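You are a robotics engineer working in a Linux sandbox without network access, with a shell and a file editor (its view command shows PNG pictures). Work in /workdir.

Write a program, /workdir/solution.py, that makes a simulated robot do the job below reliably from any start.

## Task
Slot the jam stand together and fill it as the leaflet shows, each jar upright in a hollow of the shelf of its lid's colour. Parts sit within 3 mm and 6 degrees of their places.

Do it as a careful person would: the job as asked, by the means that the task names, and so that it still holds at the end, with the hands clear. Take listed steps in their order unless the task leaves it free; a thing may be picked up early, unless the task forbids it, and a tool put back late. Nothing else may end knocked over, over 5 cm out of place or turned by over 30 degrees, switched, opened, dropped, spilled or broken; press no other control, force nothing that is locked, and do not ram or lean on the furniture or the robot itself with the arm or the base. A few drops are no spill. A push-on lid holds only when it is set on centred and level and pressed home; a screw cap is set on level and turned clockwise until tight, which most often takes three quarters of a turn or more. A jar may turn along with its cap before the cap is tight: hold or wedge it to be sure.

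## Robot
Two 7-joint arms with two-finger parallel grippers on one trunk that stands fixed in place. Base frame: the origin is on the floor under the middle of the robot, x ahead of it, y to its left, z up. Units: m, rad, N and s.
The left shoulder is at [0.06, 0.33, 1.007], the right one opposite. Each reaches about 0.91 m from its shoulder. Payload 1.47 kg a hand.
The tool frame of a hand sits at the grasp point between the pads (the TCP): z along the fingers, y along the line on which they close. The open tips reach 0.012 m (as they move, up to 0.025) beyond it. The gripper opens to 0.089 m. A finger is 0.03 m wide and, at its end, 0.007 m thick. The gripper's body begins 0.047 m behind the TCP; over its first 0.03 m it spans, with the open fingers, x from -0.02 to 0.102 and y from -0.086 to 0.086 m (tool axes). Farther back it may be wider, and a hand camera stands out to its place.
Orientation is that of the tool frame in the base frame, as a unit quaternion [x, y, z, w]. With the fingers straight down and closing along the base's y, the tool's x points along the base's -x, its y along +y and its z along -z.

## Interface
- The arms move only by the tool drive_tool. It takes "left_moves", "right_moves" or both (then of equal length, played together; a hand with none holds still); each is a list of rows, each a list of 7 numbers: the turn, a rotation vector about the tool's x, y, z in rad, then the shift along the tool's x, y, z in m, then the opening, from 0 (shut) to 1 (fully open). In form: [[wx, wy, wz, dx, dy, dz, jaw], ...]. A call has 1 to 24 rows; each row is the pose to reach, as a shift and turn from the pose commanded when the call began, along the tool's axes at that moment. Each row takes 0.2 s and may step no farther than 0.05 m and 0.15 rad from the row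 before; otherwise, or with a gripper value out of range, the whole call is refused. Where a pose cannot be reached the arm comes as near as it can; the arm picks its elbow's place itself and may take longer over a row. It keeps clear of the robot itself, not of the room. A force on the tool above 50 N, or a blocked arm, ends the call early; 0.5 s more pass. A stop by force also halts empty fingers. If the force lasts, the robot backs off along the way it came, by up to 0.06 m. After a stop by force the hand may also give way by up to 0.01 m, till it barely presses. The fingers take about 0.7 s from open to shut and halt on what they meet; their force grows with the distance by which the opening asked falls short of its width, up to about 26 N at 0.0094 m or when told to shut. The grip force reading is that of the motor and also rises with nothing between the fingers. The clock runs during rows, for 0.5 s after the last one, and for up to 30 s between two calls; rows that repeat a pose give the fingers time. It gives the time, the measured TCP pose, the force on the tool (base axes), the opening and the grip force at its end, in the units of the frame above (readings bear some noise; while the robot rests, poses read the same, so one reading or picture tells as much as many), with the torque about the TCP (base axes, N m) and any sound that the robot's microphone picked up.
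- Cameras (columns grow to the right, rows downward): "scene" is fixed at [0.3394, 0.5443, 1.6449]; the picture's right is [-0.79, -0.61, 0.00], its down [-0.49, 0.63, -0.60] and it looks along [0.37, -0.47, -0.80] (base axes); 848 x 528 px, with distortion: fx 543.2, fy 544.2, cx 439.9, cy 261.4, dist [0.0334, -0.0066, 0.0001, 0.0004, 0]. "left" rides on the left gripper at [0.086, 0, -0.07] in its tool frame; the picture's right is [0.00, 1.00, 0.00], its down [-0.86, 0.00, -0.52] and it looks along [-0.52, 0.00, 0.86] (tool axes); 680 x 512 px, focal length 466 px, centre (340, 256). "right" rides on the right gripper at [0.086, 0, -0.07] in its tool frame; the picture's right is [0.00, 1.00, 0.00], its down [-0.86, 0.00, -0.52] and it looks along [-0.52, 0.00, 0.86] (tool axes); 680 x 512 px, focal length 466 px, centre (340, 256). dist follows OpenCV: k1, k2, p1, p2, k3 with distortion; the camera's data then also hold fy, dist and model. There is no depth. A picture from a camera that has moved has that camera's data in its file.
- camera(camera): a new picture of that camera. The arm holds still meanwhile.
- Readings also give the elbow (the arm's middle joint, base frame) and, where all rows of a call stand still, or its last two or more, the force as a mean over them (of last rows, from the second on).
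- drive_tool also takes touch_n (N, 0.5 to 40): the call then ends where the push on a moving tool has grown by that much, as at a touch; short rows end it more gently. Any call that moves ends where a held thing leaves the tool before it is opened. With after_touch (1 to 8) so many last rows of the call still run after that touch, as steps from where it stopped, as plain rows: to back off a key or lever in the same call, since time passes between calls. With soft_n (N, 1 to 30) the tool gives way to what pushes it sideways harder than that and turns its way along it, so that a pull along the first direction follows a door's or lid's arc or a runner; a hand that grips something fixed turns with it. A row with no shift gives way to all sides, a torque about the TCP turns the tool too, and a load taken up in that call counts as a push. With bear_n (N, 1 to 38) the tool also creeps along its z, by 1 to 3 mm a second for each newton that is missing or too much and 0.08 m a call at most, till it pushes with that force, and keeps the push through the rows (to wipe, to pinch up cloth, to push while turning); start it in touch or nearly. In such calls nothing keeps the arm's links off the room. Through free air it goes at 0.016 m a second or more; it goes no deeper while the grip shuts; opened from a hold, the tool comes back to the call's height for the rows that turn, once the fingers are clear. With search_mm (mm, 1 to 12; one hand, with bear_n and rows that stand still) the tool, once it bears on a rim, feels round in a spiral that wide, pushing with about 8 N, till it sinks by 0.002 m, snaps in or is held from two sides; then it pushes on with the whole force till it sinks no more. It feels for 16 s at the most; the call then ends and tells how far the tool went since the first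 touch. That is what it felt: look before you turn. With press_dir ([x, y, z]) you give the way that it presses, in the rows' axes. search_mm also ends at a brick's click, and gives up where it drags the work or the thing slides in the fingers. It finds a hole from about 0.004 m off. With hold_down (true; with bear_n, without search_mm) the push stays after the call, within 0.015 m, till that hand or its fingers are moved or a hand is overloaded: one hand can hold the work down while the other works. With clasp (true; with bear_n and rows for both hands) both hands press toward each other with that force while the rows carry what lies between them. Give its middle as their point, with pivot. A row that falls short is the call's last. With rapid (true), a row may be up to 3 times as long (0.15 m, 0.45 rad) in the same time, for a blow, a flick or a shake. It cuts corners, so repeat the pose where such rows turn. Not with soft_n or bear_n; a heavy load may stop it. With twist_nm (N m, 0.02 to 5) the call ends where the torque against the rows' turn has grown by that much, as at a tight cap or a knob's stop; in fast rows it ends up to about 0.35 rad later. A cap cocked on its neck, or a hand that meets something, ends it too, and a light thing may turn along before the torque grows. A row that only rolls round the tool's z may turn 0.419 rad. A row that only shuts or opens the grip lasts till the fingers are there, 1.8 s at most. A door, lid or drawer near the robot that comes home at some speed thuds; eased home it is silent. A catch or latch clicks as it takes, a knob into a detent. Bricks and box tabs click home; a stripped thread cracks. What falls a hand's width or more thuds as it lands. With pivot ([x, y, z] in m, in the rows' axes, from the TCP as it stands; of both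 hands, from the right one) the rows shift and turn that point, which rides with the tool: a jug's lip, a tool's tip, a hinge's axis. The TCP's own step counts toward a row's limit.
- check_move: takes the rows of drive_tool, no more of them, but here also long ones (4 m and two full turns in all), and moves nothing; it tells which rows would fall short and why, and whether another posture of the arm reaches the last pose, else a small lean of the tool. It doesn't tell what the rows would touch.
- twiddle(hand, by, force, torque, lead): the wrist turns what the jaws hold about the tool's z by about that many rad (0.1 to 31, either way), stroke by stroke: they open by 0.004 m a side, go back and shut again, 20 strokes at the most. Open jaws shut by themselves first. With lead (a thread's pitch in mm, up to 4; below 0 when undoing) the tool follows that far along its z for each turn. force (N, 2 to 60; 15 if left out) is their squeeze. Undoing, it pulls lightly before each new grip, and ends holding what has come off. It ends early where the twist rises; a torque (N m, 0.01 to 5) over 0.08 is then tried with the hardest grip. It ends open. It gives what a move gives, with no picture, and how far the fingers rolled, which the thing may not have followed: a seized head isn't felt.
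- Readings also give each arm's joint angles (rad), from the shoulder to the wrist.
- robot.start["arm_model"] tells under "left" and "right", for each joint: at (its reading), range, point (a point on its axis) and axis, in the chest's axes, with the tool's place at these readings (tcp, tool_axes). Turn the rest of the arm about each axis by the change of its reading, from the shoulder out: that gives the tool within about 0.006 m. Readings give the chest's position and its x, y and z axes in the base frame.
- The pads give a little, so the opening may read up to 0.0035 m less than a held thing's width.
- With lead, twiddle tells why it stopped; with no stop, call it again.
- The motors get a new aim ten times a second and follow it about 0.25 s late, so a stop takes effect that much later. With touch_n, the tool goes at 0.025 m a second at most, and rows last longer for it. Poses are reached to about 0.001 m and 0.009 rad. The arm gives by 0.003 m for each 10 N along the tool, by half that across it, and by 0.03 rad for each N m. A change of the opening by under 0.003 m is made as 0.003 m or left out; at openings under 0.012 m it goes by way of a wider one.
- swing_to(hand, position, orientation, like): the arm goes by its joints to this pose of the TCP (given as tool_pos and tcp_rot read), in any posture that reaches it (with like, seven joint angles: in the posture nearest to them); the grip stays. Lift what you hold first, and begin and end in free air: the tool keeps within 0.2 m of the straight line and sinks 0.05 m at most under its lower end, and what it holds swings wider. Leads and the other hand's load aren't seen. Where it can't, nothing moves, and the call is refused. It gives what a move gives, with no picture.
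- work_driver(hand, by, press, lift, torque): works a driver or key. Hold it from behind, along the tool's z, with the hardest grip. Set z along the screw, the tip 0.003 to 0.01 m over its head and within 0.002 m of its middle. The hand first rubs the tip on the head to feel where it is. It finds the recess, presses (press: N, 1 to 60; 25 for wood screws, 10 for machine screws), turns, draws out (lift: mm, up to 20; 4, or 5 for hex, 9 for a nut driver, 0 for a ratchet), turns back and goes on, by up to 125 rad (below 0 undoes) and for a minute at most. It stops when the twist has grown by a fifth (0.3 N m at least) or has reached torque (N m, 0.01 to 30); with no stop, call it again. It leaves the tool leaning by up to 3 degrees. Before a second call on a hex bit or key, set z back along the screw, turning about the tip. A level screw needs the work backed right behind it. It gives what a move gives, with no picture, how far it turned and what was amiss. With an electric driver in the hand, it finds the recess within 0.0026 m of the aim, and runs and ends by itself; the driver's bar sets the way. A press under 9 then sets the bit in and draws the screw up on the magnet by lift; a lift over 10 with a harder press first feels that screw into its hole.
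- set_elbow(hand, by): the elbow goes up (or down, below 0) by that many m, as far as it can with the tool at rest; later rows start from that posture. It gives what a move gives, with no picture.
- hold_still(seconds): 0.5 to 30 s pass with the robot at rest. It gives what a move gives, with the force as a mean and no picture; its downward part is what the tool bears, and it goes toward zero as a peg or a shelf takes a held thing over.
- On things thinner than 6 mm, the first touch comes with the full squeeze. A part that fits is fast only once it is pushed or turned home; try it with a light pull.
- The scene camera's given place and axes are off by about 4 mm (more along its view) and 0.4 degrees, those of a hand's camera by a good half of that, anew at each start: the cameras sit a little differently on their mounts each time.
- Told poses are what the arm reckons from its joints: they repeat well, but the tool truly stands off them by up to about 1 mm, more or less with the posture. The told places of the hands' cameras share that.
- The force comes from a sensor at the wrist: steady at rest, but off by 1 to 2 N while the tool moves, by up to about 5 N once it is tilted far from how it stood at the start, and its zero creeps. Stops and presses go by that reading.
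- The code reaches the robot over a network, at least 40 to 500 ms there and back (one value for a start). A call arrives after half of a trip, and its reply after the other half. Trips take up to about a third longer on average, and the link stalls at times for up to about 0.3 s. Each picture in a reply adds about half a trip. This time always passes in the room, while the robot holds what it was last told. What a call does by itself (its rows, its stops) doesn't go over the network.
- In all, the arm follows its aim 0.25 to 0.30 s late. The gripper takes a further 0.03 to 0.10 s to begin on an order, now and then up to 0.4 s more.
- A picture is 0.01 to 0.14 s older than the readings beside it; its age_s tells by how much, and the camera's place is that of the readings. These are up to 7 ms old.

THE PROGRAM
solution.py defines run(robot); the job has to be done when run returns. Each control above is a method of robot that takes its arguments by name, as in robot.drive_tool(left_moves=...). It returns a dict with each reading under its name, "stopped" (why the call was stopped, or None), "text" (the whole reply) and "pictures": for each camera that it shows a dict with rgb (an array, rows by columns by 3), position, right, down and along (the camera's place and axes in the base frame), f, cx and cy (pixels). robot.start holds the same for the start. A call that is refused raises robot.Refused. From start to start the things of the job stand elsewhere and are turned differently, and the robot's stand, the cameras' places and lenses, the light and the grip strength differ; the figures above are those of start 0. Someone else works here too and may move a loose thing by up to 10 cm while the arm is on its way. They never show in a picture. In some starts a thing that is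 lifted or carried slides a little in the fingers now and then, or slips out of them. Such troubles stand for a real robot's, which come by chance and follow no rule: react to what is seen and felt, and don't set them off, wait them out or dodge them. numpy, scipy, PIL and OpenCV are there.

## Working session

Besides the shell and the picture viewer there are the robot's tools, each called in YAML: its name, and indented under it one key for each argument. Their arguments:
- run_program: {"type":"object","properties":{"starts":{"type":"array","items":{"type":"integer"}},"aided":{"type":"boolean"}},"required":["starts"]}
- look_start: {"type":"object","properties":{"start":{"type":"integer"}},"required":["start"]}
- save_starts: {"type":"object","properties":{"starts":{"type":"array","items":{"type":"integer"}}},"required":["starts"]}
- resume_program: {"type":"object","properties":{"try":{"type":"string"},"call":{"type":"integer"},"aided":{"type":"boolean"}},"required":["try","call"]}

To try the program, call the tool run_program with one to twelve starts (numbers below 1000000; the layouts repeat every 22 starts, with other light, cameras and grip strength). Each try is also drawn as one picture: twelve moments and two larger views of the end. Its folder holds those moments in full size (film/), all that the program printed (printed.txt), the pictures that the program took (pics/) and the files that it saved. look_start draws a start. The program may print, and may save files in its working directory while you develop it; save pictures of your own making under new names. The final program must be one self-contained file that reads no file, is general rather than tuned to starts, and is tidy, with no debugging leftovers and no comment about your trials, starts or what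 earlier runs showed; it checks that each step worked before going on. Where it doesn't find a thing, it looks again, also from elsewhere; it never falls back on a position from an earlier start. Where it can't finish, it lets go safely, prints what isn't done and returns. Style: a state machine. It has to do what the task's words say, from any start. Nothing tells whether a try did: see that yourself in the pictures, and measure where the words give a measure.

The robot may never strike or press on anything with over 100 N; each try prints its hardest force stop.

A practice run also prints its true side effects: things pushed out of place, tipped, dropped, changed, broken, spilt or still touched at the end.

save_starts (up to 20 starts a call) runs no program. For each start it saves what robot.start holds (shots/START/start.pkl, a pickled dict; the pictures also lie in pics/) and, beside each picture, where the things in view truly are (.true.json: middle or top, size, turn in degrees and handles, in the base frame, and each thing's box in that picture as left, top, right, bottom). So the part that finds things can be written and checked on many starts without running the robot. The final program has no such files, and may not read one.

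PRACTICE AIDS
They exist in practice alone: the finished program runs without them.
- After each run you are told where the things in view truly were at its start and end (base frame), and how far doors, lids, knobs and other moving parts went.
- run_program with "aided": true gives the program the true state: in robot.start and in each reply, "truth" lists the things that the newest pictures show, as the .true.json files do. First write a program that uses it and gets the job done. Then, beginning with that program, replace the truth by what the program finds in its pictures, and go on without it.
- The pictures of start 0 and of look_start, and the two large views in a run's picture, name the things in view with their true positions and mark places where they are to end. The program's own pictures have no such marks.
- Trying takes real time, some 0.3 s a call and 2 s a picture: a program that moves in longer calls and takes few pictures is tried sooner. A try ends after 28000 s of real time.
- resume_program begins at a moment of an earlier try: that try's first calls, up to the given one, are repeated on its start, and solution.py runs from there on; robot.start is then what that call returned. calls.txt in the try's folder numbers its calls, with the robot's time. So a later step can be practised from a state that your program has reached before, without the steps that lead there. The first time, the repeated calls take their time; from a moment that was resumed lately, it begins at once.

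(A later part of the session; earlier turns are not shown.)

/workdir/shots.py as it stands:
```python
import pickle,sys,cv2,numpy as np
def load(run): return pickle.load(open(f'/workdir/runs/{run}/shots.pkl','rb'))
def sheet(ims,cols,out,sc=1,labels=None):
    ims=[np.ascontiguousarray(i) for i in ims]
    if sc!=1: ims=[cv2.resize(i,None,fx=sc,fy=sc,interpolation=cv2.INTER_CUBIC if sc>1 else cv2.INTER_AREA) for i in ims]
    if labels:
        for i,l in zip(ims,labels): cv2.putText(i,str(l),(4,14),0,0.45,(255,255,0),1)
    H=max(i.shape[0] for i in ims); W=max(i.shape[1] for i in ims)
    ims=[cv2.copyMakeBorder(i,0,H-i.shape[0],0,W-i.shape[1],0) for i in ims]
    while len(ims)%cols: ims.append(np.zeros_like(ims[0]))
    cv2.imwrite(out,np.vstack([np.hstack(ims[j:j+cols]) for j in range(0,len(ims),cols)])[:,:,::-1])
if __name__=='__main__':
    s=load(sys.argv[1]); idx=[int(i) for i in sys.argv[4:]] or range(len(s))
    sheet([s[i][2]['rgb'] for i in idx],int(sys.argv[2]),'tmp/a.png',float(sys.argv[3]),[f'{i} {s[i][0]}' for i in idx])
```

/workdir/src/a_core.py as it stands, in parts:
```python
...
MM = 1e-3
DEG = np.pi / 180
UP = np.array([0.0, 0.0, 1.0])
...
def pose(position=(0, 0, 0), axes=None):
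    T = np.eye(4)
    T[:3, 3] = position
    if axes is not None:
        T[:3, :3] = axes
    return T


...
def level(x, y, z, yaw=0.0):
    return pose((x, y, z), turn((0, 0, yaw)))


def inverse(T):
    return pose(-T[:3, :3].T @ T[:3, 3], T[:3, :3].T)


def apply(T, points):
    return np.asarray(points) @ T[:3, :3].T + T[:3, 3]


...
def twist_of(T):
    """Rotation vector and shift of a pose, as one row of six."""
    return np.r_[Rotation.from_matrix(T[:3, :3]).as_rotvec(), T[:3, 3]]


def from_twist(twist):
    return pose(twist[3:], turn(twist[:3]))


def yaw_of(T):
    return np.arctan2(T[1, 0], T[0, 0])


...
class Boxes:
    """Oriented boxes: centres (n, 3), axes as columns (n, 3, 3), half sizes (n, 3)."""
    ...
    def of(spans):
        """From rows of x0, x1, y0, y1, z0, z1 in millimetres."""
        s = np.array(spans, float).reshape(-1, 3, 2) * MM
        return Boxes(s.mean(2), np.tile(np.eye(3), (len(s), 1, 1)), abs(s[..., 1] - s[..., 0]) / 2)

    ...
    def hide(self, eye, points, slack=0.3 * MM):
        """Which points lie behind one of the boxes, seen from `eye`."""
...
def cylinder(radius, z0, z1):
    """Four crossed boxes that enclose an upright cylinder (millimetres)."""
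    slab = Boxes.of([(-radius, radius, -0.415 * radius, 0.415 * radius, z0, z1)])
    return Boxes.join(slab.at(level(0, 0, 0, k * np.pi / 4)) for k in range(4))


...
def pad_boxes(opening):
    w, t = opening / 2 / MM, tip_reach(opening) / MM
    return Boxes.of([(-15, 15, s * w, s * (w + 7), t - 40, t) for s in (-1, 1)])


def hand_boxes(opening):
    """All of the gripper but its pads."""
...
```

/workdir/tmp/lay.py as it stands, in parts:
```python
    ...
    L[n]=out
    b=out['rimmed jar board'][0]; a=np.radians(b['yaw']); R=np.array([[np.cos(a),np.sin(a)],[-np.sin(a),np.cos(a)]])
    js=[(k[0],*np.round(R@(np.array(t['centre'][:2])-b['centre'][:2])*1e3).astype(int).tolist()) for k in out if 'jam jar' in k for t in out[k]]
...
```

```bash
cd /workdir && sed -i "s/    b=out\['rimmed jar board'\]\[0\];/    b=out.get('rimmed jar board',[dict(yaw=0,centre=[0,0,0])])[0];/" tmp/lay.py && python3 tmp/lay.py | cut -c1-260
```

```text
0 foot [0.741, -0.071] -13.0 jars [0.682, -0.326] 9 [('p', -65, 60)] sides [[0.715, 0.163], [0.709, 0.119]] shelves [[0.727, 0.242], [0.741, 0.329], [0.754, 0.416]] -9.0
1 foot [0.494, -0.031] -173.0 jars [0.53, -0.266] 9 [] sides [[0.42, 0.192], [0.428, 0.148]] shelves [[0.405, 0.271], [0.389, 0.358], [0.373, 0.444]] 11.0
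2 foot [0.404, -0.063] -81.0 jars [0.342, -0.313] 9 [] sides [[0.342, 0.152], [0.34, 0.107]] shelves [[0.344, 0.232], [0.347, 0.32], [0.349, 0.408]] -2.0
3 foot [0.621, -0.042] -82.0 jars [0, 0] 9 [('r', 606, -229), ('r', 661, -344), ('r', 715, -286), ('o', 607, -287), ('o', 660, -228), ('o', 721, -351), ('p', 607, -345), ('p', 661, -286), ('p', 714, -228)] sides [[0.562, 0.169], [0.568, 0.125]] shelves [[0.551
4 foot [0.564, -0.044] -78.0 jars [0, 0] 9 [('r', 503, -236), ('r', 566, -347), ('r', 615, -284), ('o', 508, -294), ('o', 556, -231), ('o', 620, -342), ('p', 513, -351), ('p', 561, -289), ('p', 610, -227)] sides [[0.533, 0.168], [0.536, 0.123]] shelves [[0.529
5 foot [0.656, -0.126] 166.0 jars [0.648, -0.375] 9 [] sides [[0.709, 0.089], [0.706, 0.044]] shelves [[0.714, 0.169], [0.72, 0.257], [0.726, 0.344]] -4.0
6 foot [0.6, -0.012] -170.0 jars [0.627, -0.245] 9 [] sides [[0.566, 0.207], [0.571, 0.162]] shelves [[0.557, 0.287], [0.548, 0.374], [0.539, 0.462]] 6.0
7 foot [0.609, 0.018] -78.0 jars [0, 0] 9 [('r', 572, -167), ('r', 652, -267), ('r', 691, -198), ('o', 586, -223), ('o', 625, -155), ('o', 704, -255), ('p', 599, -280), ('p', 638, -211), ('p', 678, -142)] sides [[0.563, 0.256], [0.565, 0.211]] shelves [[0.56, 
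8 foot [0.647, -0.046] 18.0 jars [0.655, -0.29] 9 [] sides [[0.614, 0.173], [0.617, 0.128]] shelves [[0.608, 0.253], [0.602, 0.341], [0.596, 0.429]] 4.0
9 foot [0.726, -0.036] -95.0 jars [0.674, -0.282] 9 [] sides [[0.725, 0.186], [0.728, 0.141]] shelves [[0.719, 0.266], [0.713, 0.353], [0.707, 0.441]] 4.0
10 foot [0.661, -0.234] -94.0 jars [0.598, -0.471] 9 [('o', 69, 60)] sides [[0.713, -0.017], [0.703, -0.061]] shelves [[0.732, 0.061], [0.753, 0.146], [0.773, 0.232]] -13.0
11 foot [0.565, -0.257] 155.0 jars [0.514, -0.492] 9 [] sides [[0.658, -0.04], [0.655, -0.085]] shelves [[0.664, 0.04], [0.67, 0.128], [0.677, 0.215]] -4.0
12 foot [0.609, -0.032] 8.0 jars [0, 0] 9 [('r', 543, -230), ('r', 589, -350), ('r', 647, -296), ('o', 539, -288), ('o', 597, -234), ('o', 642, -354), ('p', 535, -346), ('p', 593, -292), ('p', 651, -238)] sides [[0.578, 0.172], [0.58, 0.127]] shelves [[0.573, 
13 foot [0.634, 0.011] -77.0 jars [0, 0] 9 [('r', 619, -171), ('r', 698, -272), ('r', 737, -203), ('o', 632, -228), ('o', 672, -159), ('o', 751, -259), ('p', 646, -284), ('p', 685, -215), ('p', 724, -146)] sides [[0.603, 0.249], [0.615, 0.206]] shelves [[0.582
14 foot [0.604, -0.141] -100.0 jars [0.505, -0.373] 9 [] sides [[0.597, 0.105], [0.591, 0.061]] shelves [[0.608, 0.184], [0.621, 0.272], [0.634, 0.359]] -8.0
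15 foot [0.605, -0.444] -120.0 jars [0.418, -0.618] 9 [] sides [[0.7, -0.241], [0.671, -0.275]] shelves [[0.752, -0.18], [0.809, -0.113], [0.866, -0.047]] -41.0
16 foot [0.601, -0.061] -84.0 jars [0, 0] 9 [('r', 567, -257), ('r', 628, -369), ('r', 678, -307), ('o', 570, -315), ('o', 620, -253), ('o', 682, -365), ('p', 574, -372), ('p', 624, -311), ('p', 674, -250)] sides [[0.637, 0.159], [0.641, 0.114]] shelves [[0.63
17 foot [0.619, 0.006] -85.0 jars [0.532, -0.261] 9 [] sides [[0.558, 0.219], [0.568, 0.175]] shelves [[0.54, 0.297], [0.521, 0.382], [0.502, 0.468]] 13.0
18 foot [0.547, -0.414] -124.0 jars [0.435, -0.617] 9 [] sides [[0.718, -0.242], [0.698, -0.282]] shelves [[0.753, -0.17], [0.792, -0.091], [0.83, -0.012]] -26.0
19 foot [0.549, -0.158] -179.0 jars [0.554, -0.4] 9 [] sides [[0.617, 0.08], [0.608, 0.035]] shelves [[0.631, 0.158], [0.648, 0.245], [0.664, 0.331]] -11.0
20 foot [0.7, -0.216] -89.0 jars [0.645, -0.454] 9 [] sides [[0.647, 0.01], [0.639, -0.034]] shelves [[0.661, 0.089], [0.676, 0.176], [0.691, 0.262]] -10.0
21 foot [0.631, -0.149] -95.0 jars [0.62, -0.39] 9 [] sides [[0.705, 0.056], [0.704, 0.011]] shelves [[0.706, 0.136], [0.706, 0.224], [0.707, 0.312]] 0.0
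['slate foot', 'stepped side', 'red jar shelf', 'red jam jar', 'orange jar shelf', 'orange jam jar', 'purple jar shelf', 'purple jam jar', 'rimmed jar board', 'ribbed parts board', 'leaflet']
```

```bash
cd /workdir && python3 - <<'E'
from shots import *
s=load('010_start0')
a=s[12][2]['rgb'][20:260,20:400]; b=s[8][2]['rgb'][70:310,140:520]; c=s[11][2]['rgb'][250:490,110:490]; d=s[5][2]['rgb'][0:240,170:550]
sheet([a,b,c,d],2,'tmp/a.png',2.4)
for r in ('003_start4','005_start4','008_start3','009_start4'):
    s=load(r); print(r,[x[0] if isinstance(x[0],str) else type(x[0]) for x in s])
E
```

```text
Traceback (most recent call last):
  File "<stdin>", line 6, in <module>
KeyError: 0
```

View /workdir/tmp/a.png

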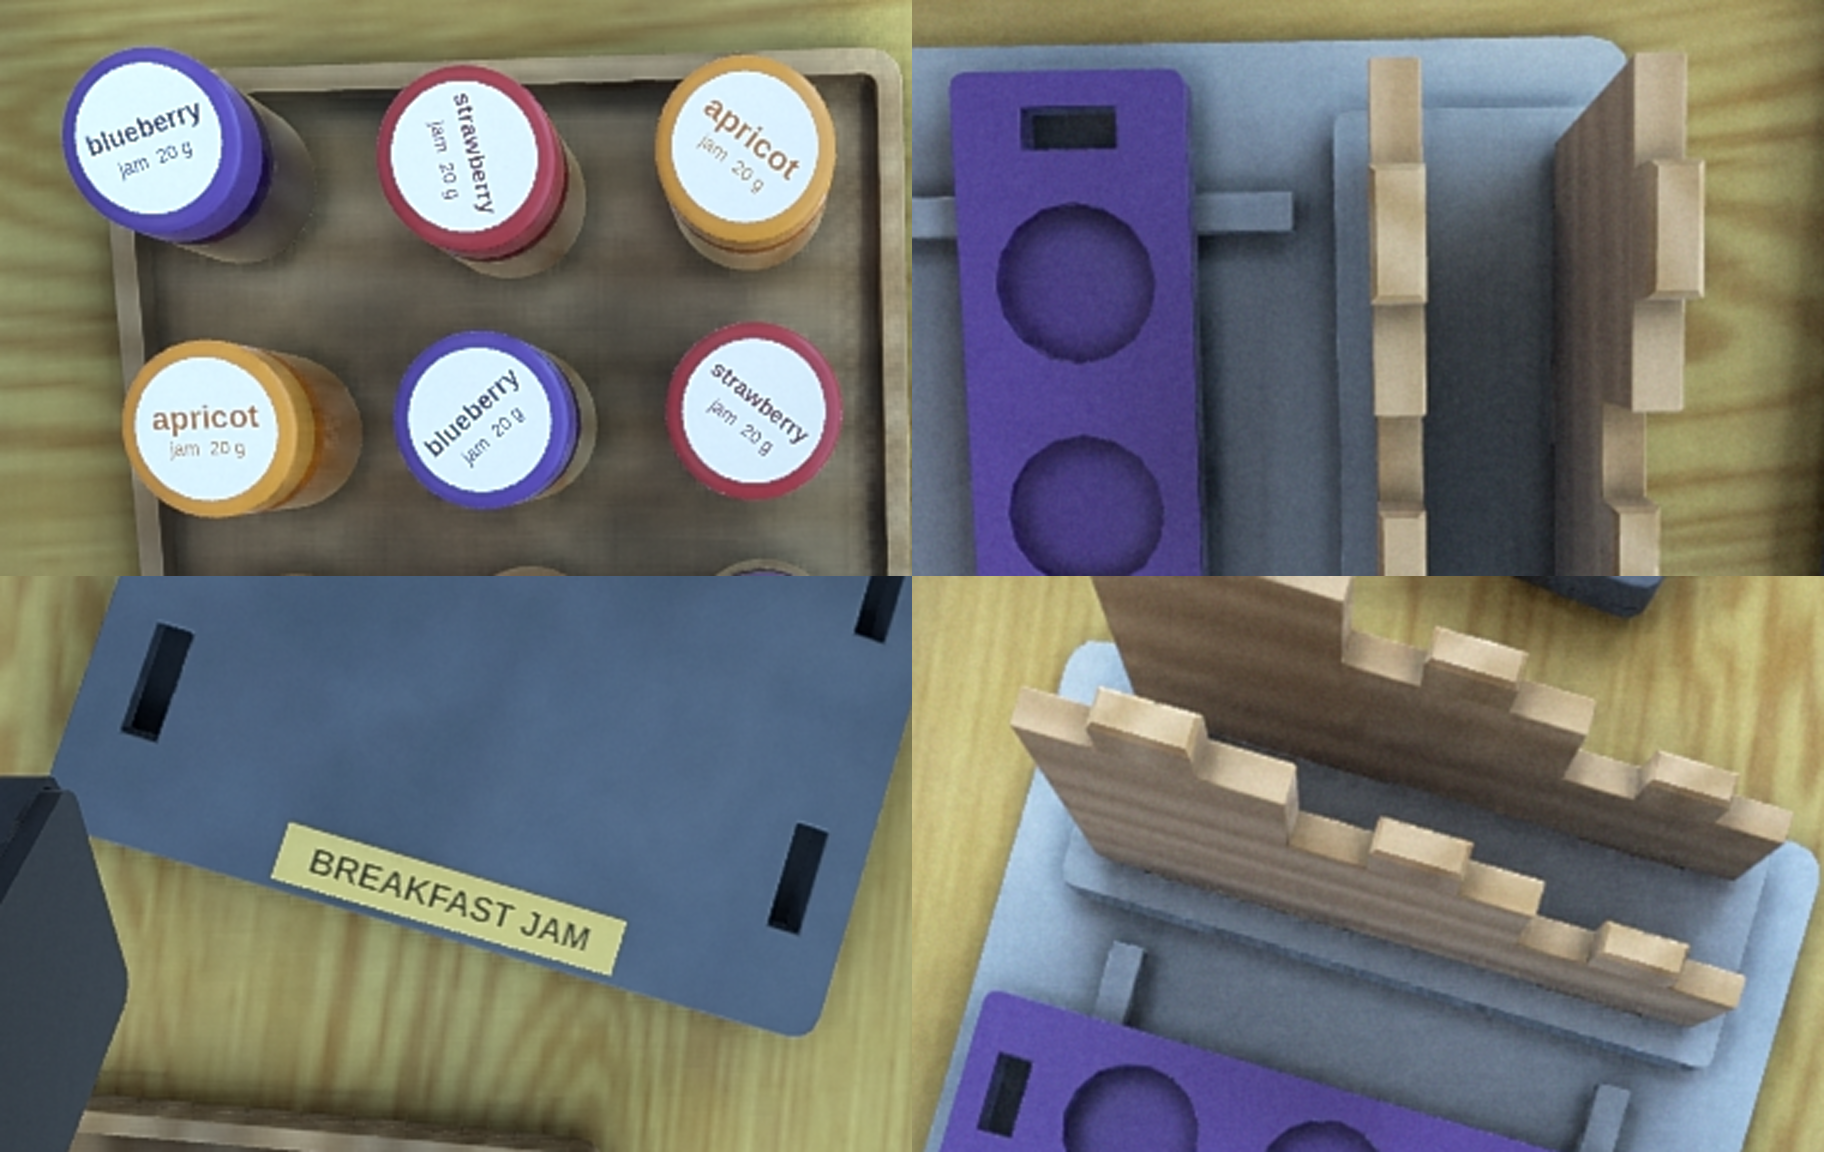

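```bash
cd /workdir && cat > src/b_parts.py <<'E'


# ---------------------------------------------------------------- the kit's shapes

@dataclass
class Edges:
    """Points on edges, each with its direction, its two faces' normals and widths, and a tone.

    The tone is +1 where the first face is the brighter one, -1 where it is the darker, else 0.
    """
    point: np.ndarray
    along: np.ndarray
    normals: np.ndarray
    widths: np.ndarray
    tone: np.ndarray

    @staticmethod
    def line(a, b, normals, widths, tone=0, step=3.0):
        """From a to b in millimetres, with the first face on the left as seen from outside."""
        a, b = np.array(a, float), np.array(b, float)
        length = np.linalg.norm(b - a)
        n = max(1, int(length / step))
        points = a + np.outer((np.arange(n) + 0.5) / n, b - a)
        return Edges(points * MM, np.tile((b - a) / length, (n, 1)), np.tile(np.array(normals, float), (n, 1, 1)),
                     np.tile(np.array(widths) * MM, (n, 1)), np.full(n, tone))

    @staticmethod
    def join(sets):
        return Edges(*map(np.concatenate, zip(*(vars(edges).values() for edges in sets))))

    def only(self, keep):
        return Edges(*(value[keep] for value in vars(self).values()))

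    def at(self, T):
        R = T[:3, :3]
        return Edges(apply(T, self.point), self.along @ R.T, self.normals @ R.T, self.widths, self.tone)


def rectangle(x, y, width, depth, cut=0.0):
    """Corners, anticlockwise; `cut` bevels them."""
    a, b = width / 2, depth / 2
    half = [(a, cut - b), (a, b - cut), (a - cut, b), (cut - a, b)] if cut else [(a, -b), (a, b)]
    return np.vstack([half, -np.array(half)]) + (x, y)


def polygon(x, y, radius, sides):
    angles = np.arange(sides) * 2 * np.pi / sides
    return np.c_[x + radius * np.cos(angles), y + radius * np.sin(angles)]


def marking(corners, tone, step=3.0):
    """Outline of a hole (tone -1) or a label (tone +1) in a top face at z = 0."""
    return Edges.join(Edges.line((*a, 0), (*b, 0), (UP, UP), (1e3, 1e3), tone, step)
                      for a, b in zip(corners, np.roll(corners, -1, 0)))


def prism(corners, z0, z1, step=3.0, shortest=0.0, upright=True):
    """Outer edges of an extruded outline, but for walls under `shortest`."""
    run = np.roll(corners, -1, 0) - corners
    length = np.linalg.norm(run, axis=1)
    wall = np.c_[run[:, 1], -run[:, 0], 0 * length] / length[:, None]
    lines = []
    for k, a in enumerate(corners):
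        b = a + run[k]
        if length[k] > shortest:
            lines += [Edges.line((*a, z1), (*b, z1), (UP, wall[k]), (20, z1 - z0), 0, step),
                      Edges.line((*b, z0), (*a, z0), (-UP, wall[k]), (20, z1 - z0), 0, step)]
        if upright and np.cross(wall[k - 1], wall[k])[2] > 0:
            lines.append(Edges.line((*a, z0), (*a, z1), wall[[k - 1, k]], length[[k - 1, k]], 0, step))
    return Edges.join(lines)


@dataclass(eq=False)
class Shape:
    edges: Edges
    boxes: Boxes


SLOT_X = 96
STEP_Y = {"purple": 61, "orange": 0, "red": -61}
STEP_Z = {"purple": 93, "orange": 65, "red": 37}
HOLLOW_X = (-58, 0, 58)
TAB, SHELF_THICKNESS, HOLLOW_DEPTH, JAR_HEIGHT = 12, 10, 6, 42


def foot_shape():
    """Origin in the middle of the top face, y toward the back."""
    slots = [marking(rectangle(x, y, 10.4, depth), -1)
             for x in (-SLOT_X, SLOT_X) for y, depth in ((45, 61.4), (-60, 31.4))]
    body = prism(rectangle(0, 0, 230, 210, 8), -20, 0, step=6, shortest=20, upright=False)
    return Shape(Edges.join([body, *slots, marking(rectangle(0, -94, 100, 16), 1, 4)]),
                 Boxes.of([(-115, 115, -105, 105, -20, 0)]))


def side_shape():
    """Origin in the middle of the body's lower edge, y toward the high end."""
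    outline = [(-91.5, 0)]
    spans = []
    for a, b in ((-75, -45), (15, 75)):
        outline += [(a, 0), (a, -TAB), (b, -TAB), (b, 0)]
        spans.append((-4.5, 4.5, a, b, -TAB, 1))
    outline.append((91.5, 0))
    for y, z in zip(STEP_Y.values(), STEP_Z.values()):
        outline += [(y + 30.5, z), (y + 11, z), (y + 11, z + TAB), (y - 11, z + TAB), (y - 11, z), (y - 30.5, z)]
        spans += [(-4.5, 4.5, y - 30.5, 91.5, 0, z), (-4.5, 4.5, y - 11, y + 11, z - 1, z + TAB)]
    stand_up = pose(axes=np.roll(np.eye(3), 1, 0))
    return Shape(prism(np.array(outline), -4.5, 4.5).at(stand_up), Boxes.of(spans))


def shelf_shape():
    """Origin in the middle of the top face, x along its length."""
    holes = [marking(rectangle(x, 0, 10.4, 23.4), -1) for x in (-SLOT_X, SLOT_X)]
    holes += [marking(polygon(x, 0, 20, 32), -1) for x in HOLLOW_X]
    body = prism(rectangle(0, 0, 220, 58, 4), -SHELF_THICKNESS, 0, step=4, shortest=20, upright=False)
    return Shape(Edges.join([body, *holes]), Boxes.of([(-110, 110, -29, 29, -SHELF_THICKNESS, 0)]))


def jar_shape():
    """Origin in the middle of the lid."""
    lid = prism(polygon(0, 0, 19, 48), -9, 0)
    return Shape(Edges.join([lid, marking(polygon(0, 0, 15, 48), 1)]), cylinder(19, -JAR_HEIGHT, 0))


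FOOT, SIDE, SHELF, JAR = foot_shape(), side_shape(), shelf_shape(), jar_shape()
E
cat > src/c_vision.py <<'E'


# ---------------------------------------------------------------- pictures and edge fitting

class View:
    """One picture with its camera; `mount` corrects the told camera pose."""

    def __init__(self, picture, mount=np.eye(4), screens=Boxes.of([])):
        u, _, vt = np.linalg.svd(np.array([picture[k] for k in ("right", "down", "along")]).T)
        self.told = pose(picture["position"], u @ vt)
        self.mount = mount
        self.screens = screens
        self.focal = np.array([picture["f"], picture.get("fy", picture["f"])])
        self.middle = np.array([picture["cx"], picture["cy"]]) - 0.5
        self.radial = picture.get("dist", (0.0, 0.0))[:2]
        self.rgb = np.asarray(picture["rgb"], np.float32)
        self.image = np.log(cv2.GaussianBlur(self.rgb, (0, 0), 0.7) + 30)

    @property
    def camera(self):
        return self.told @ self.mount

    @property
    def eye(self):
        return self.camera[:3, 3]

    def project(self, points):
        local = apply(inverse(self.camera), points)
        flat = np.where(local[..., 2:] > 0.01, local[..., :2] / np.maximum(local[..., 2:], 0.01), 2.0)
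        r2 = np.minimum((flat ** 2).sum(-1, keepdims=True), 1.5)
        return self.middle + self.focal * flat * (1 + self.radial[0] * r2 + self.radial[1] * r2 ** 2)

    def holds(self, pixels, border=4):
        return ((pixels > border) & (pixels < np.array(self.rgb.shape[1::-1]) - 1 - border)).all(-1)

    def shows(self, points, others=Boxes.of([])):
        seen = self.holds(self.project(points))
        seen[seen] = ~Boxes.join([self.screens, others]).hide(self.eye, points[seen])
        return seen

    def sample(self, pixels):
        grid = pixels.reshape(len(pixels), -1, 2).astype(np.float32)
        values = cv2.remap(self.image, grid, None, cv2.INTER_LINEAR, borderMode=cv2.BORDER_REPLICATE)
        return values.reshape(*pixels.shape[:-1], 3)


def visible_edges(view, shape, T, others):
    """The edges that stand out in the picture: outlines, and creases between two broad faces."""
    edges = shape.edges.at(T)
    sight = view.eye - edges.point
    distance = np.linalg.norm(sight, axis=1, keepdims=True)
    breadth = np.einsum("nki,ni->nk", edges.normals, sight) * edges.widths * view.focal[0] / distance ** 2
    keep = (breadth.prod(1) < 0) | (breadth.min(1) > 5)
    keep &= abs((edges.along * sight / distance).sum(1)) < 0.95
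    keep[keep] = view.shows(edges.point[keep], Boxes.join([others, shape.boxes.at(T)]))
    return shape.edges.only(keep)


def seek_edges(view, edges, reach):
    """For each edge point: the nearest strong edge in the picture, its normal and its strength."""
    pixels = view.project(edges.point)
    along = view.project(edges.point + edges.along * MM) - pixels
    along /= np.linalg.norm(along, axis=1, keepdims=True)
    normal = np.c_[along[:, 1], -along[:, 0]]
    steps = np.arange(-2 * reach - 3, 2 * reach + 4) / 2
    grid = (pixels[:, None, None] + steps[:, None, None] * normal[:, None, None]
            + np.arange(-2, 3)[:, None] * along[:, None, None])
    profile = np.exp(view.sample(grid)).mean(2)
    rise = (profile[:, 2:] - profile[:, :-2]) / profile.mean((1, 2), keepdims=True)
    slope = np.linalg.norm(rise, axis=2) * (rise.sum(2) * edges.tone[:, None] >= 0)
    before, here, after = slope[:, :-2], slope[:, 1:-1], slope[:, 2:]
    peak = here * ((here >= before) & (here > after))
    best = np.argmax(peak * np.exp(-(steps[2:-2] / reach) ** 2), 1)
    before, here, after, peak = (a[np.arange(len(best)), best] for a in (before, here, after, peak))
    offset = steps[2:-2][best] + np.clip(0.25 * (after - before) / (2 * here - before - after + 1e-9), -0.3, 0.3)
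    return pixels + offset[:, None] * normal, normal, peak ** 2 / (peak ** 2 + 0.04 ** 2)


@dataclass
class Fit:
    """A measured pose; `information` weighs a twist in the part's own axes."""
    pose: np.ndarray
    support: float = 0.0
    count: int = 0
    information: np.ndarray = None


def fit(view, shape, guess, spread, others=Boxes.of([]), reaches=(8, 5, 3, 2, 2), start=None):
    """Lay a shape's edges on the picture; `spread` tells how far the pose may stray from the guess."""
    prior = np.diag(np.asarray(spread, float) ** -2)
    T = guess if start is None else start
    for reach in reaches:
        edges = visible_edges(view, shape, T, others)
        if len(edges.point) < 12:
            return Fit(guess)
        found, normal, strength = seek_edges(view, edges.at(T), reach)

        def misfit(P):
            return ((view.project(apply(P, edges.point)) - found) * normal).sum(1)

        J = np.array([misfit(T @ from_twist(step)) - misfit(T) for step in np.eye(6) * 1e-5]).T / 1e-5
        for scale in (0.7, 0.45, 0.3, 0.3):
            error = misfit(T)
            weight = strength / (1 + (error / (scale * reach + 0.3)) ** 2) ** 2
            information = J.T @ (weight[:, None] * J)
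            pull = J.T @ (weight * error) + prior @ twist_of(inverse(guess) @ T)
            T = T @ from_twist(-np.linalg.solve(information + prior, pull))
    return Fit(T, float((strength * (abs(misfit(T)) < 1.2)).mean()), len(found), information)
E
cat > vt.py <<'E'
import sys,pickle,time
sys.path.insert(0,'/workdir')
import glob
for f in sorted(glob.glob('/workdir/src/[a-z]_*.py')): exec(open(f).read())
from shots import load,sheet
np.set_printoptions(precision=2,suppress=True,linewidth=170)
LAY=pickle.load(open('/workdir/layouts.pkl','rb'))
N10=(0,1,2,5,8,9,11,14,15,17,18,20)
def tpose(t):
    n=t['name']; c=t['centre']
    if 'foot' in n: return FOOT,level(c[0],c[1],t['foot_top_z'][1],t['yaw']*DEG)
    if 'side' in n: return SIDE,level(c[0],c[1],t['foot_top_z'][0]+0.012,t['yaw']*DEG)
    if 'shelf' in n: return SHELF,level(c[0],c[1],t['foot_top_z'][1],t['yaw']*DEG)
    if 'jam jar' in n: return JAR,level(c[0],c[1],t['foot_top_z'][1],0)
    return None,None
def draw(view,shape,T,im=None,sc=2,others=Boxes.of([]),col=(0,255,0),found=True):
    if im is None: im=cv2.resize(view.rgb.astype(np.uint8),None,fx=sc,fy=sc,interpolation=cv2.INTER_CUBIC)
    e=visible_edges(view,shape,T,others).at(T)
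    if not len(e.point): return im
    p=view.project(e.point); f,n,s=seek_edges(view,e,3)
    for a,b,w in zip(p,f,s):
        ok=np.linalg.norm(a-b)<1.2 and w>0.5
        cv2.circle(im,tuple(np.round(((a+0.5)*sc-0.5)*16).astype(int)),16,col if ok or not found else (255,0,0),-1,cv2.LINE_AA,4)
    return im
E
cat > tmp/v1.py <<'E'
exec(open('/workdir/vt.py').read())
s=load('010_start9'); ims=[]
for i in (5,8,10,12):
    v=View(s[i][2],screens=Boxes.join([pad_boxes(.089),hand_boxes(.089)]).at(View(s[i][2]).told@inverse(pose((0.0852,0,-0.0705),np.array([[0,1,0],[-0.8558,0,-0.5173],[-0.5173,0,0.8558]]).T))))
    v.screens=Boxes(*(np.delete(a,[6,7],0) for a in vars(v.screens).values()))
    im=None
    items=[(t['name'],*tpose(t)) for t in s[i][3] if tpose(t)[0]]
    for k,(name,shape,T) in enumerate(items):
        oth=Boxes.join(sh.boxes.at(P) for j,(_,sh,P) in enumerate(items) if j!=k)
        t0=time.time(); f=fit(v,shape,T,(.005,.005,.1,.01,.01,.003),oth)
        if f.count: print(i,name,f.count,round(f.support,2),twist_of(inverse(T)@f.pose)*1e3,round(time.time()-t0,3))
        im=draw(v,shape,f.pose,im,sc=1.4,others=oth)
    ims.append(im)
sheet(ims,2,'/workdir/tmp/a.png')
E
python3 tmp/v1.py
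```

```text
5 slate foot 22 0.97 [ 0.17 -1.37 -7.81  4.34 -0.78 -0.48] 0.013
5 stepped side 265 0.79 [ 1.19 -4.96 -0.76  0.97  1.17  1.84] 0.03
5 stepped side 228 0.82 [ 2.76 -2.76 -1.65  0.89  1.39  1.73] 0.025
5 red jar shelf 265 0.94 [-2.45 -2.38  0.15  1.53  0.22  2.02] 0.029
5 orange jar shelf 186 0.98 [-0.01 -1.17  1.03  1.4  -0.04  2.13] 0.023
5 purple jar shelf 266 0.97 [-0.11 -2.31  0.15  1.61 -0.78  2.51] 0.029
8 slate foot 150 0.96 [-1.51 -5.21  4.91 -0.49  0.26  1.72] 0.023
8 stepped side 138 0.87 [ 0.86 -1.75 -2.52 -0.84  0.09  1.44] 0.02
8 stepped side 226 0.78 [-0.17  0.14 -1.52 -0.81  0.13  0.8 ] 0.029
8 red jar shelf 236 0.95 [-1.58 -2.35  1.53  0.67  1.91  2.66] 0.034
8 purple jar shelf 262 0.92 [-2.   -1.49  1.08  0.8   1.01  2.37] 0.028
10 slate foot 336 0.97 [-2.74  0.51  8.82  0.15 -2.62  6.98] 0.043
10 stepped side 19 0.8 [ -0.11  -0.26 -42.5    0.96   6.46  -0.4 ] 0.014
10 stepped side 236 0.4 [ 0.98  9.78  9.94 -1.44 -2.44 -2.14] 0.026
10 red jam jar 26 0.45 [-0.16  0.02  0.    1.55 -1.22  0.03] 0.011
10 purple jam jar 15 0.46 [ 0.03  0.09  1.26 -1.61  1.12 -0.18] 0.015
10 purple jam jar 50 0.38 [-0.05  0.07  3.3  -2.45 -0.01  0.24] 0.021
12 slate foot 26 0.24 [ 0.03 -0.03 15.22 -1.99 -0.    0.13] 0.014
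12 red jam jar 67 0.52 [ 0.68  0.3  -0.    0.02 -0.64  3.06] 0.017
12 red jam jar 96 0.77 [ 0.01 -0.04 -0.   -0.72  0.97  3.17] 0.018
12 red jam jar 85 0.68 [ 0.33  0.53  6.38 -0.57  2.7   1.92] 0.02
12 orange jam jar 82 0.3 [-0.19 -0.14 -4.85 -2.12  2.39 -3.21] 0.019
12 orange jam jar 91 0.39 [ 0.86  0.08 -4.31 -1.17 -0.44  1.89] 0.022
12 orange jam jar 83 0.65 [ 0.2  -0.81 -0.01 -1.02  1.87  7.05] 0.018
12 purple jam jar 84 0.44 [-0.06  0.    0.   -1.76 -1.84 -0.72] 0.018
12 purple jam jar 82 0.32 [-0.34 -0.24  0.01 -0.11  2.85 -5.48] 0.018
12 purple jam jar 97 0.44 [-0.01 -0.71 10.69 -1.72  0.92 -0.04] 0.019
```

View /workdir/tmp/a.png

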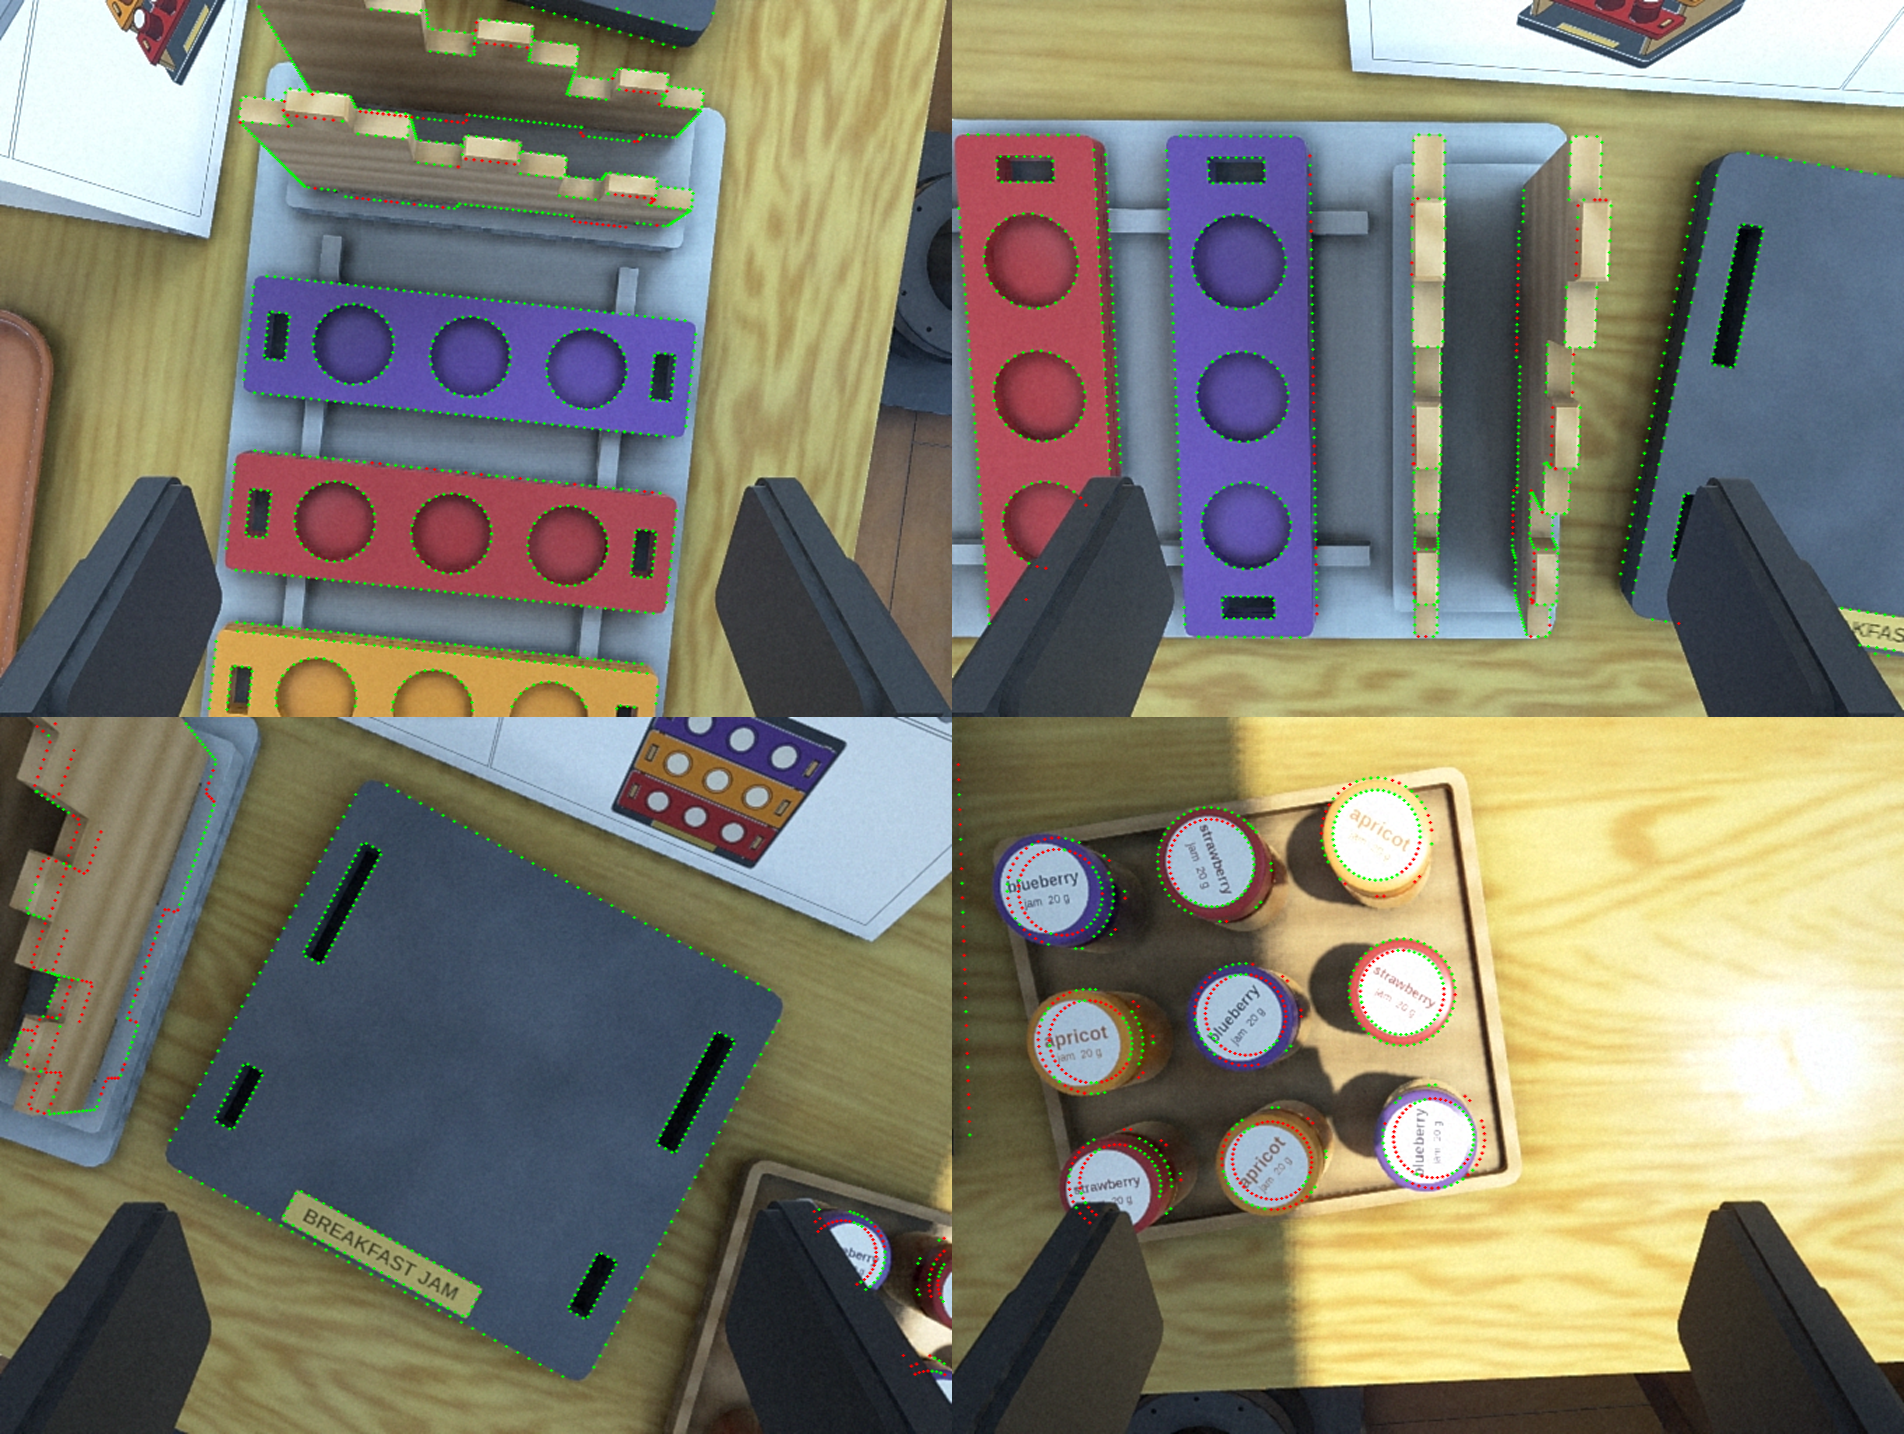

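```bash
cd /workdir && cat >> src/c_vision.py <<'E'


# ---------------------------------------------------------------- searching a picture

CELL = 2 * MM


class EdgeMaps:
    """How well a picture, laid flat on planes of any height, shows an edge of any direction."""

    def __init__(self, view, low, high, others):
        self.view = view
        self.xy = np.stack(np.meshgrid(*(np.arange(a, b, CELL) for a, b in zip(low, high)), indexing="ij"), -1)
        self.others = others
        self.planes, self.maps = {}, {}

    def plane(self, z):
        if z not in self.planes:
            points = np.dstack([self.xy, np.full(self.xy.shape[:2], z)])
            pixels = self.view.project(points).astype(np.float32)
            blur = 0.4 * CELL * self.view.focal[0] / max(self.view.eye[2] - z, 0.05)
            flat = cv2.remap(cv2.GaussianBlur(self.view.image, (0, 0), blur), pixels, None, cv2.INTER_LINEAR)
            sparse = points[::4, ::4]
            seen = self.view.shows(sparse.reshape(-1, 3), self.others).reshape(sparse.shape[:2])
            seen = seen.repeat(4, 0).repeat(4, 1)[:len(flat), :flat.shape[1]] & self.view.holds(pixels)
            gx, gy = np.gradient(flat, axis=(0, 1))
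            self.planes[z] = (seen, *(np.einsum("ijc,ijc->ij", a, b) for a, b in ((gx, gx), (gx, gy), (gy, gy))),
                              gx.sum(2), gy.sum(2))
        return self.planes[z]

    def response(self, z, sector, tone):
        key = z, sector % (16 if tone else 8), tone
        if key not in self.maps:
            seen, xx, xy, yy, gx, gy = self.plane(z)
            x, y = np.float32((-np.sin(sector * np.pi / 8), np.cos(sector * np.pi / 8)))
            share = ((x * x * xx + 2 * x * y * xy + y * y * yy) / (xx + yy + 0.05 ** 2)) ** 2
            self.maps[key] = np.where(seen, 255 * share * (tone * (x * gx + y * gy) >= 0), 90).astype(np.uint16)
        return self.maps[key]


def search(view, shape, attitude, yaws, low, high, most, others=Boxes.of([])):
    """Likeliest poses of a shape that rests as in `attitude`, with its origin between low and high."""
    edges = shape.edges.at(attitude)
    edges = edges.only((edges.normals[..., 2].max(1) > 0.7) & (abs(edges.along[:, 2]) < 0.3))
    edges = edges.only(np.random.default_rng(0).permutation(len(edges.point))[:110])
    rim = int(np.linalg.norm(edges.point[:, :2], axis=1).max() / CELL) + 2
    maps = EdgeMaps(view, np.array(low) - rim * CELL, np.array(high) + rim * CELL, others)
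    places = maps.xy[rim:-rim, rim:-rim]
    rows, columns = places.shape[:2]
    best, best_yaw = np.zeros((rows, columns), np.uint16), np.zeros((rows, columns))
    for yaw in yaws:
        turned = edges.at(level(0, 0, 0, yaw))
        sectors = np.round(np.arctan2(turned.along[:, 1], turned.along[:, 0]) * 8 / np.pi).astype(int)
        cells = np.round(turned.point[:, :2] / CELL).astype(int) + rim
        score = np.zeros_like(best)
        for (i, j), z, sector, tone in zip(cells, turned.point[:, 2].round(3), sectors, turned.tone):
            score += maps.response(z, sector, tone)[i:i + rows, j:j + columns]
        best_yaw[score > best] = yaw
        best = np.maximum(best, score)
    poses = []
    while len(poses) < most and best.max() > 0.42 * 255 * len(edges.point):
        i, j = np.unravel_index(best.argmax(), best.shape)
        poses.append(level(*places[i, j], 0, best_yaw[i, j]) @ attitude)
        best[max(i - 8, 0):i + 9, max(j - 8, 0):j + 9] = 0
    return poses
E
cat >> vt.py <<'E'
MOUNT=pose((0.0852,0,-0.0705),np.array([[0,1,0],[-0.8558,0,-0.5173],[-0.5173,0,0.8558]]).T)
def mkview(sh,mount=np.eye(4),w=0.089):
    v=View(sh[2],mount)
    if 'dist' in sh[2] or sh[0]=='scene': v.hand='scene'; return v
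    tool=v.told@inverse(MOUNT)
    v.hand=min(('left','right'),key=lambda h:np.linalg.norm(np.array(sh[1][h+'_tool_pos'])-tool[:3,3]))
    w=sh[1][v.hand+'_gripper_width']; v.tool=pose(sh[1][v.hand+'_tool_pos'],Rotation.from_quat(sh[1][v.hand+'_tcp_rot']).as_matrix())
    b=Boxes.join([pad_boxes(w),hand_boxes(w)]).at(tool)
    b=Boxes(*(np.delete(a,[6,7],0) for a in vars(b).values())); b.half=b.half+0.003; v.screens=b
    return v
E
cat > tmp/v2.py <<'E'
exec(open('/workdir/vt.py').read())
for n in [int(a) for a in sys.argv[1:]]:
    s=load(f'010_start{n}')
    for i in range(5):
        v=mkview(s[i]); line=f'{n} {i} '
        for key,shape,z,span,most in (('foot',FOOT,.77,360,2),('side',SIDE,.768,360,6),('shelf',SHELF,.773,180,6),('jam jar',JAR,.797,1,12)):
            t0=time.time()
            tr=[tpose(t)[1] for k in LAY[n] if key in k for t in LAY[n][k]]
            lo=np.maximum(v.eye[:2]-(0.3,0.4),(0.25,-0.8)); hi=np.minimum(v.eye[:2]+(0.3,0.4),(1.0,0.65))
            if i==4: lo,hi=(0.25,-0.8),(1.0,0.65)
            c=search(v,shape,level(0,0,z),np.arange(0,span,3)*DEG,lo,hi,most); t1=time.time()-t0
            line+=f'| {key[:5]} {t1:.1f}s '
            for P in c:
                f=fit(v,shape,P,(.005,.005,.1,.01,.01,.005),Boxes.of([(0,2e3,-2e3,2e3,700,768 if shape is SIDE else 750)]),reaches=(4,3,2,2))
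                ok=any(np.linalg.norm(f.pose[:2,3]-T[:2,3])<(0.012 if i<4 else 0.02) and (shape is JAR or abs(np.sin((yaw_of(T)-yaw_of(f.pose))*180/span))<0.05) for T in tr)
                line+=('' if ok else '!')+f'{f.support*100:.0f} '
        print(line)
E
python3 tmp/v2.py 0 9 15
```

```text
0 0 | foot 0.3s !53 !41 | side 0.5s !42 87 !32 !40 !37 !40 | shelf 0.2s 88 96 97 !79 !77 !74 | jam j 0.1s !74 !73 !69 !66 !67 !70 !61 !53 !45 !54 
0 1 | foot 0.3s 92 !56 | side 0.5s !48 !45 !49 !50 !35 !43 | shelf 0.2s | jam j 0.0s 93 95 95 98 91 98 89 91 93 !59 
0 2 | foot 0.3s 96 !51 | side 0.5s !36 !37 !52 !35 !34 !33 | shelf 0.2s | jam j 0.0s 91 99 94 93 98 96 92 89 
0 3 | foot 0.3s 96 !62 | side 0.4s 91 !87 !59 !76 71 !62 | shelf 0.2s 97 95 97 !60 !57 !80 | jam j 0.0s !76 !66 !67 !69 !60 !62 !63 !65 !56 
0 4 | foot 0.6s 98 !57 | side 0.9s !91 !96 !95 !94 !96 !96 | shelf 0.3s 94 96 78 !58 !59 !55 | jam j 0.1s 86 75 88 79 86 78 78 72 79 !63 !59 !56 
9 0 | foot 0.3s 99 !61 | side 0.4s !38 !37 !50 !34 85 !44 | shelf 0.2s 95 97 94 !80 !82 !63 | jam j 0.0s !73 !75 !69 !76 !76 !69 !72 !75 !70 
9 1 | foot 0.3s 96 !65 | side 0.4s !49 !58 !44 !55 !59 !57 | shelf 0.2s | jam j 0.0s 89 98 86 82 88 84 91 89 64 !51 !56 
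9 2 | foot 0.3s 93 !50 | side 0.4s !39 !36 !37 !36 !37 !36 | shelf 0.2s | jam j 0.0s 96 98 93 95 91 96 85 72 92 
9 3 | foot 0.3s 93 !43 | side 0.5s !76 92 !66 !76 !59 !68 | shelf 0.2s 82 97 98 !55 !61 !75 | jam j 0.0s !64 !79 !73 !69 !61 !67 !64 !77 87 !52 
9 4 | foot 0.6s 96 !40 | side 0.9s !95 !96 !91 !96 !96 !95 | shelf 0.4s 79 94 92 !51 !59 !37 | jam j 0.1s 84 80 82 88 87 90 !69 84 !65 !63 !65 !54 
15 0 | foot 0.3s !69 !82 | side 0.4s !41 !41 !53 !54 !46 !40 | shelf 0.2s !98 !91 | jam j 0.0s !53 
15 1 | foot 0.3s 94 !36 | side 0.4s !54 87 !39 !32 !39 !35 | shelf 0.2s 84 98 !59 !75 !56 !40 | jam j 0.0s 94 98 98 91 92 95 !60 !63 !73 94 
15 2 | foot 0.3s 98 !38 | side 0.5s 89 77 !51 !39 !52 !37 | shelf 0.2s 97 97 97 !65 !57 !57 | jam j 0.0s !72 !65 !78 !67 !66 !78 !69 !63 !62 
15 3 | foot 0.3s !45 !39 | side 0.5s !54 !54 !55 !70 !41 !37 | shelf 0.2s 81 96 94 !83 !66 !70 | jam j 0.0s !71 !71 !71 !80 !68 !63 !70 !73 !60 !41 
15 4 | foot 0.7s 84 | side 1.0s !75 !79 !82 !86 !58 !61 | shelf 0.4s 94 95 94 !59 !58 !61 | jam j 0.1s 84 89 86 90 88 84 90 89 87 !65 !59 !62 
```

```bash
cd /workdir && python3 - <<'E'
from shots import *
ims=[];lab=[]
for n in (1,2,5,8,11,14,15,17,18,20):
    s=load(f'010_start{n}')
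    for i in (2 if n in(15,18) else 0 if n in (1,2,17) else 3,6): ims.append(s[i][2]['rgb']); lab.append(f'{n}/{i}')
sheet(ims,5,'tmp/a.png',0.55,lab)
E
```

```text
(no output)
```

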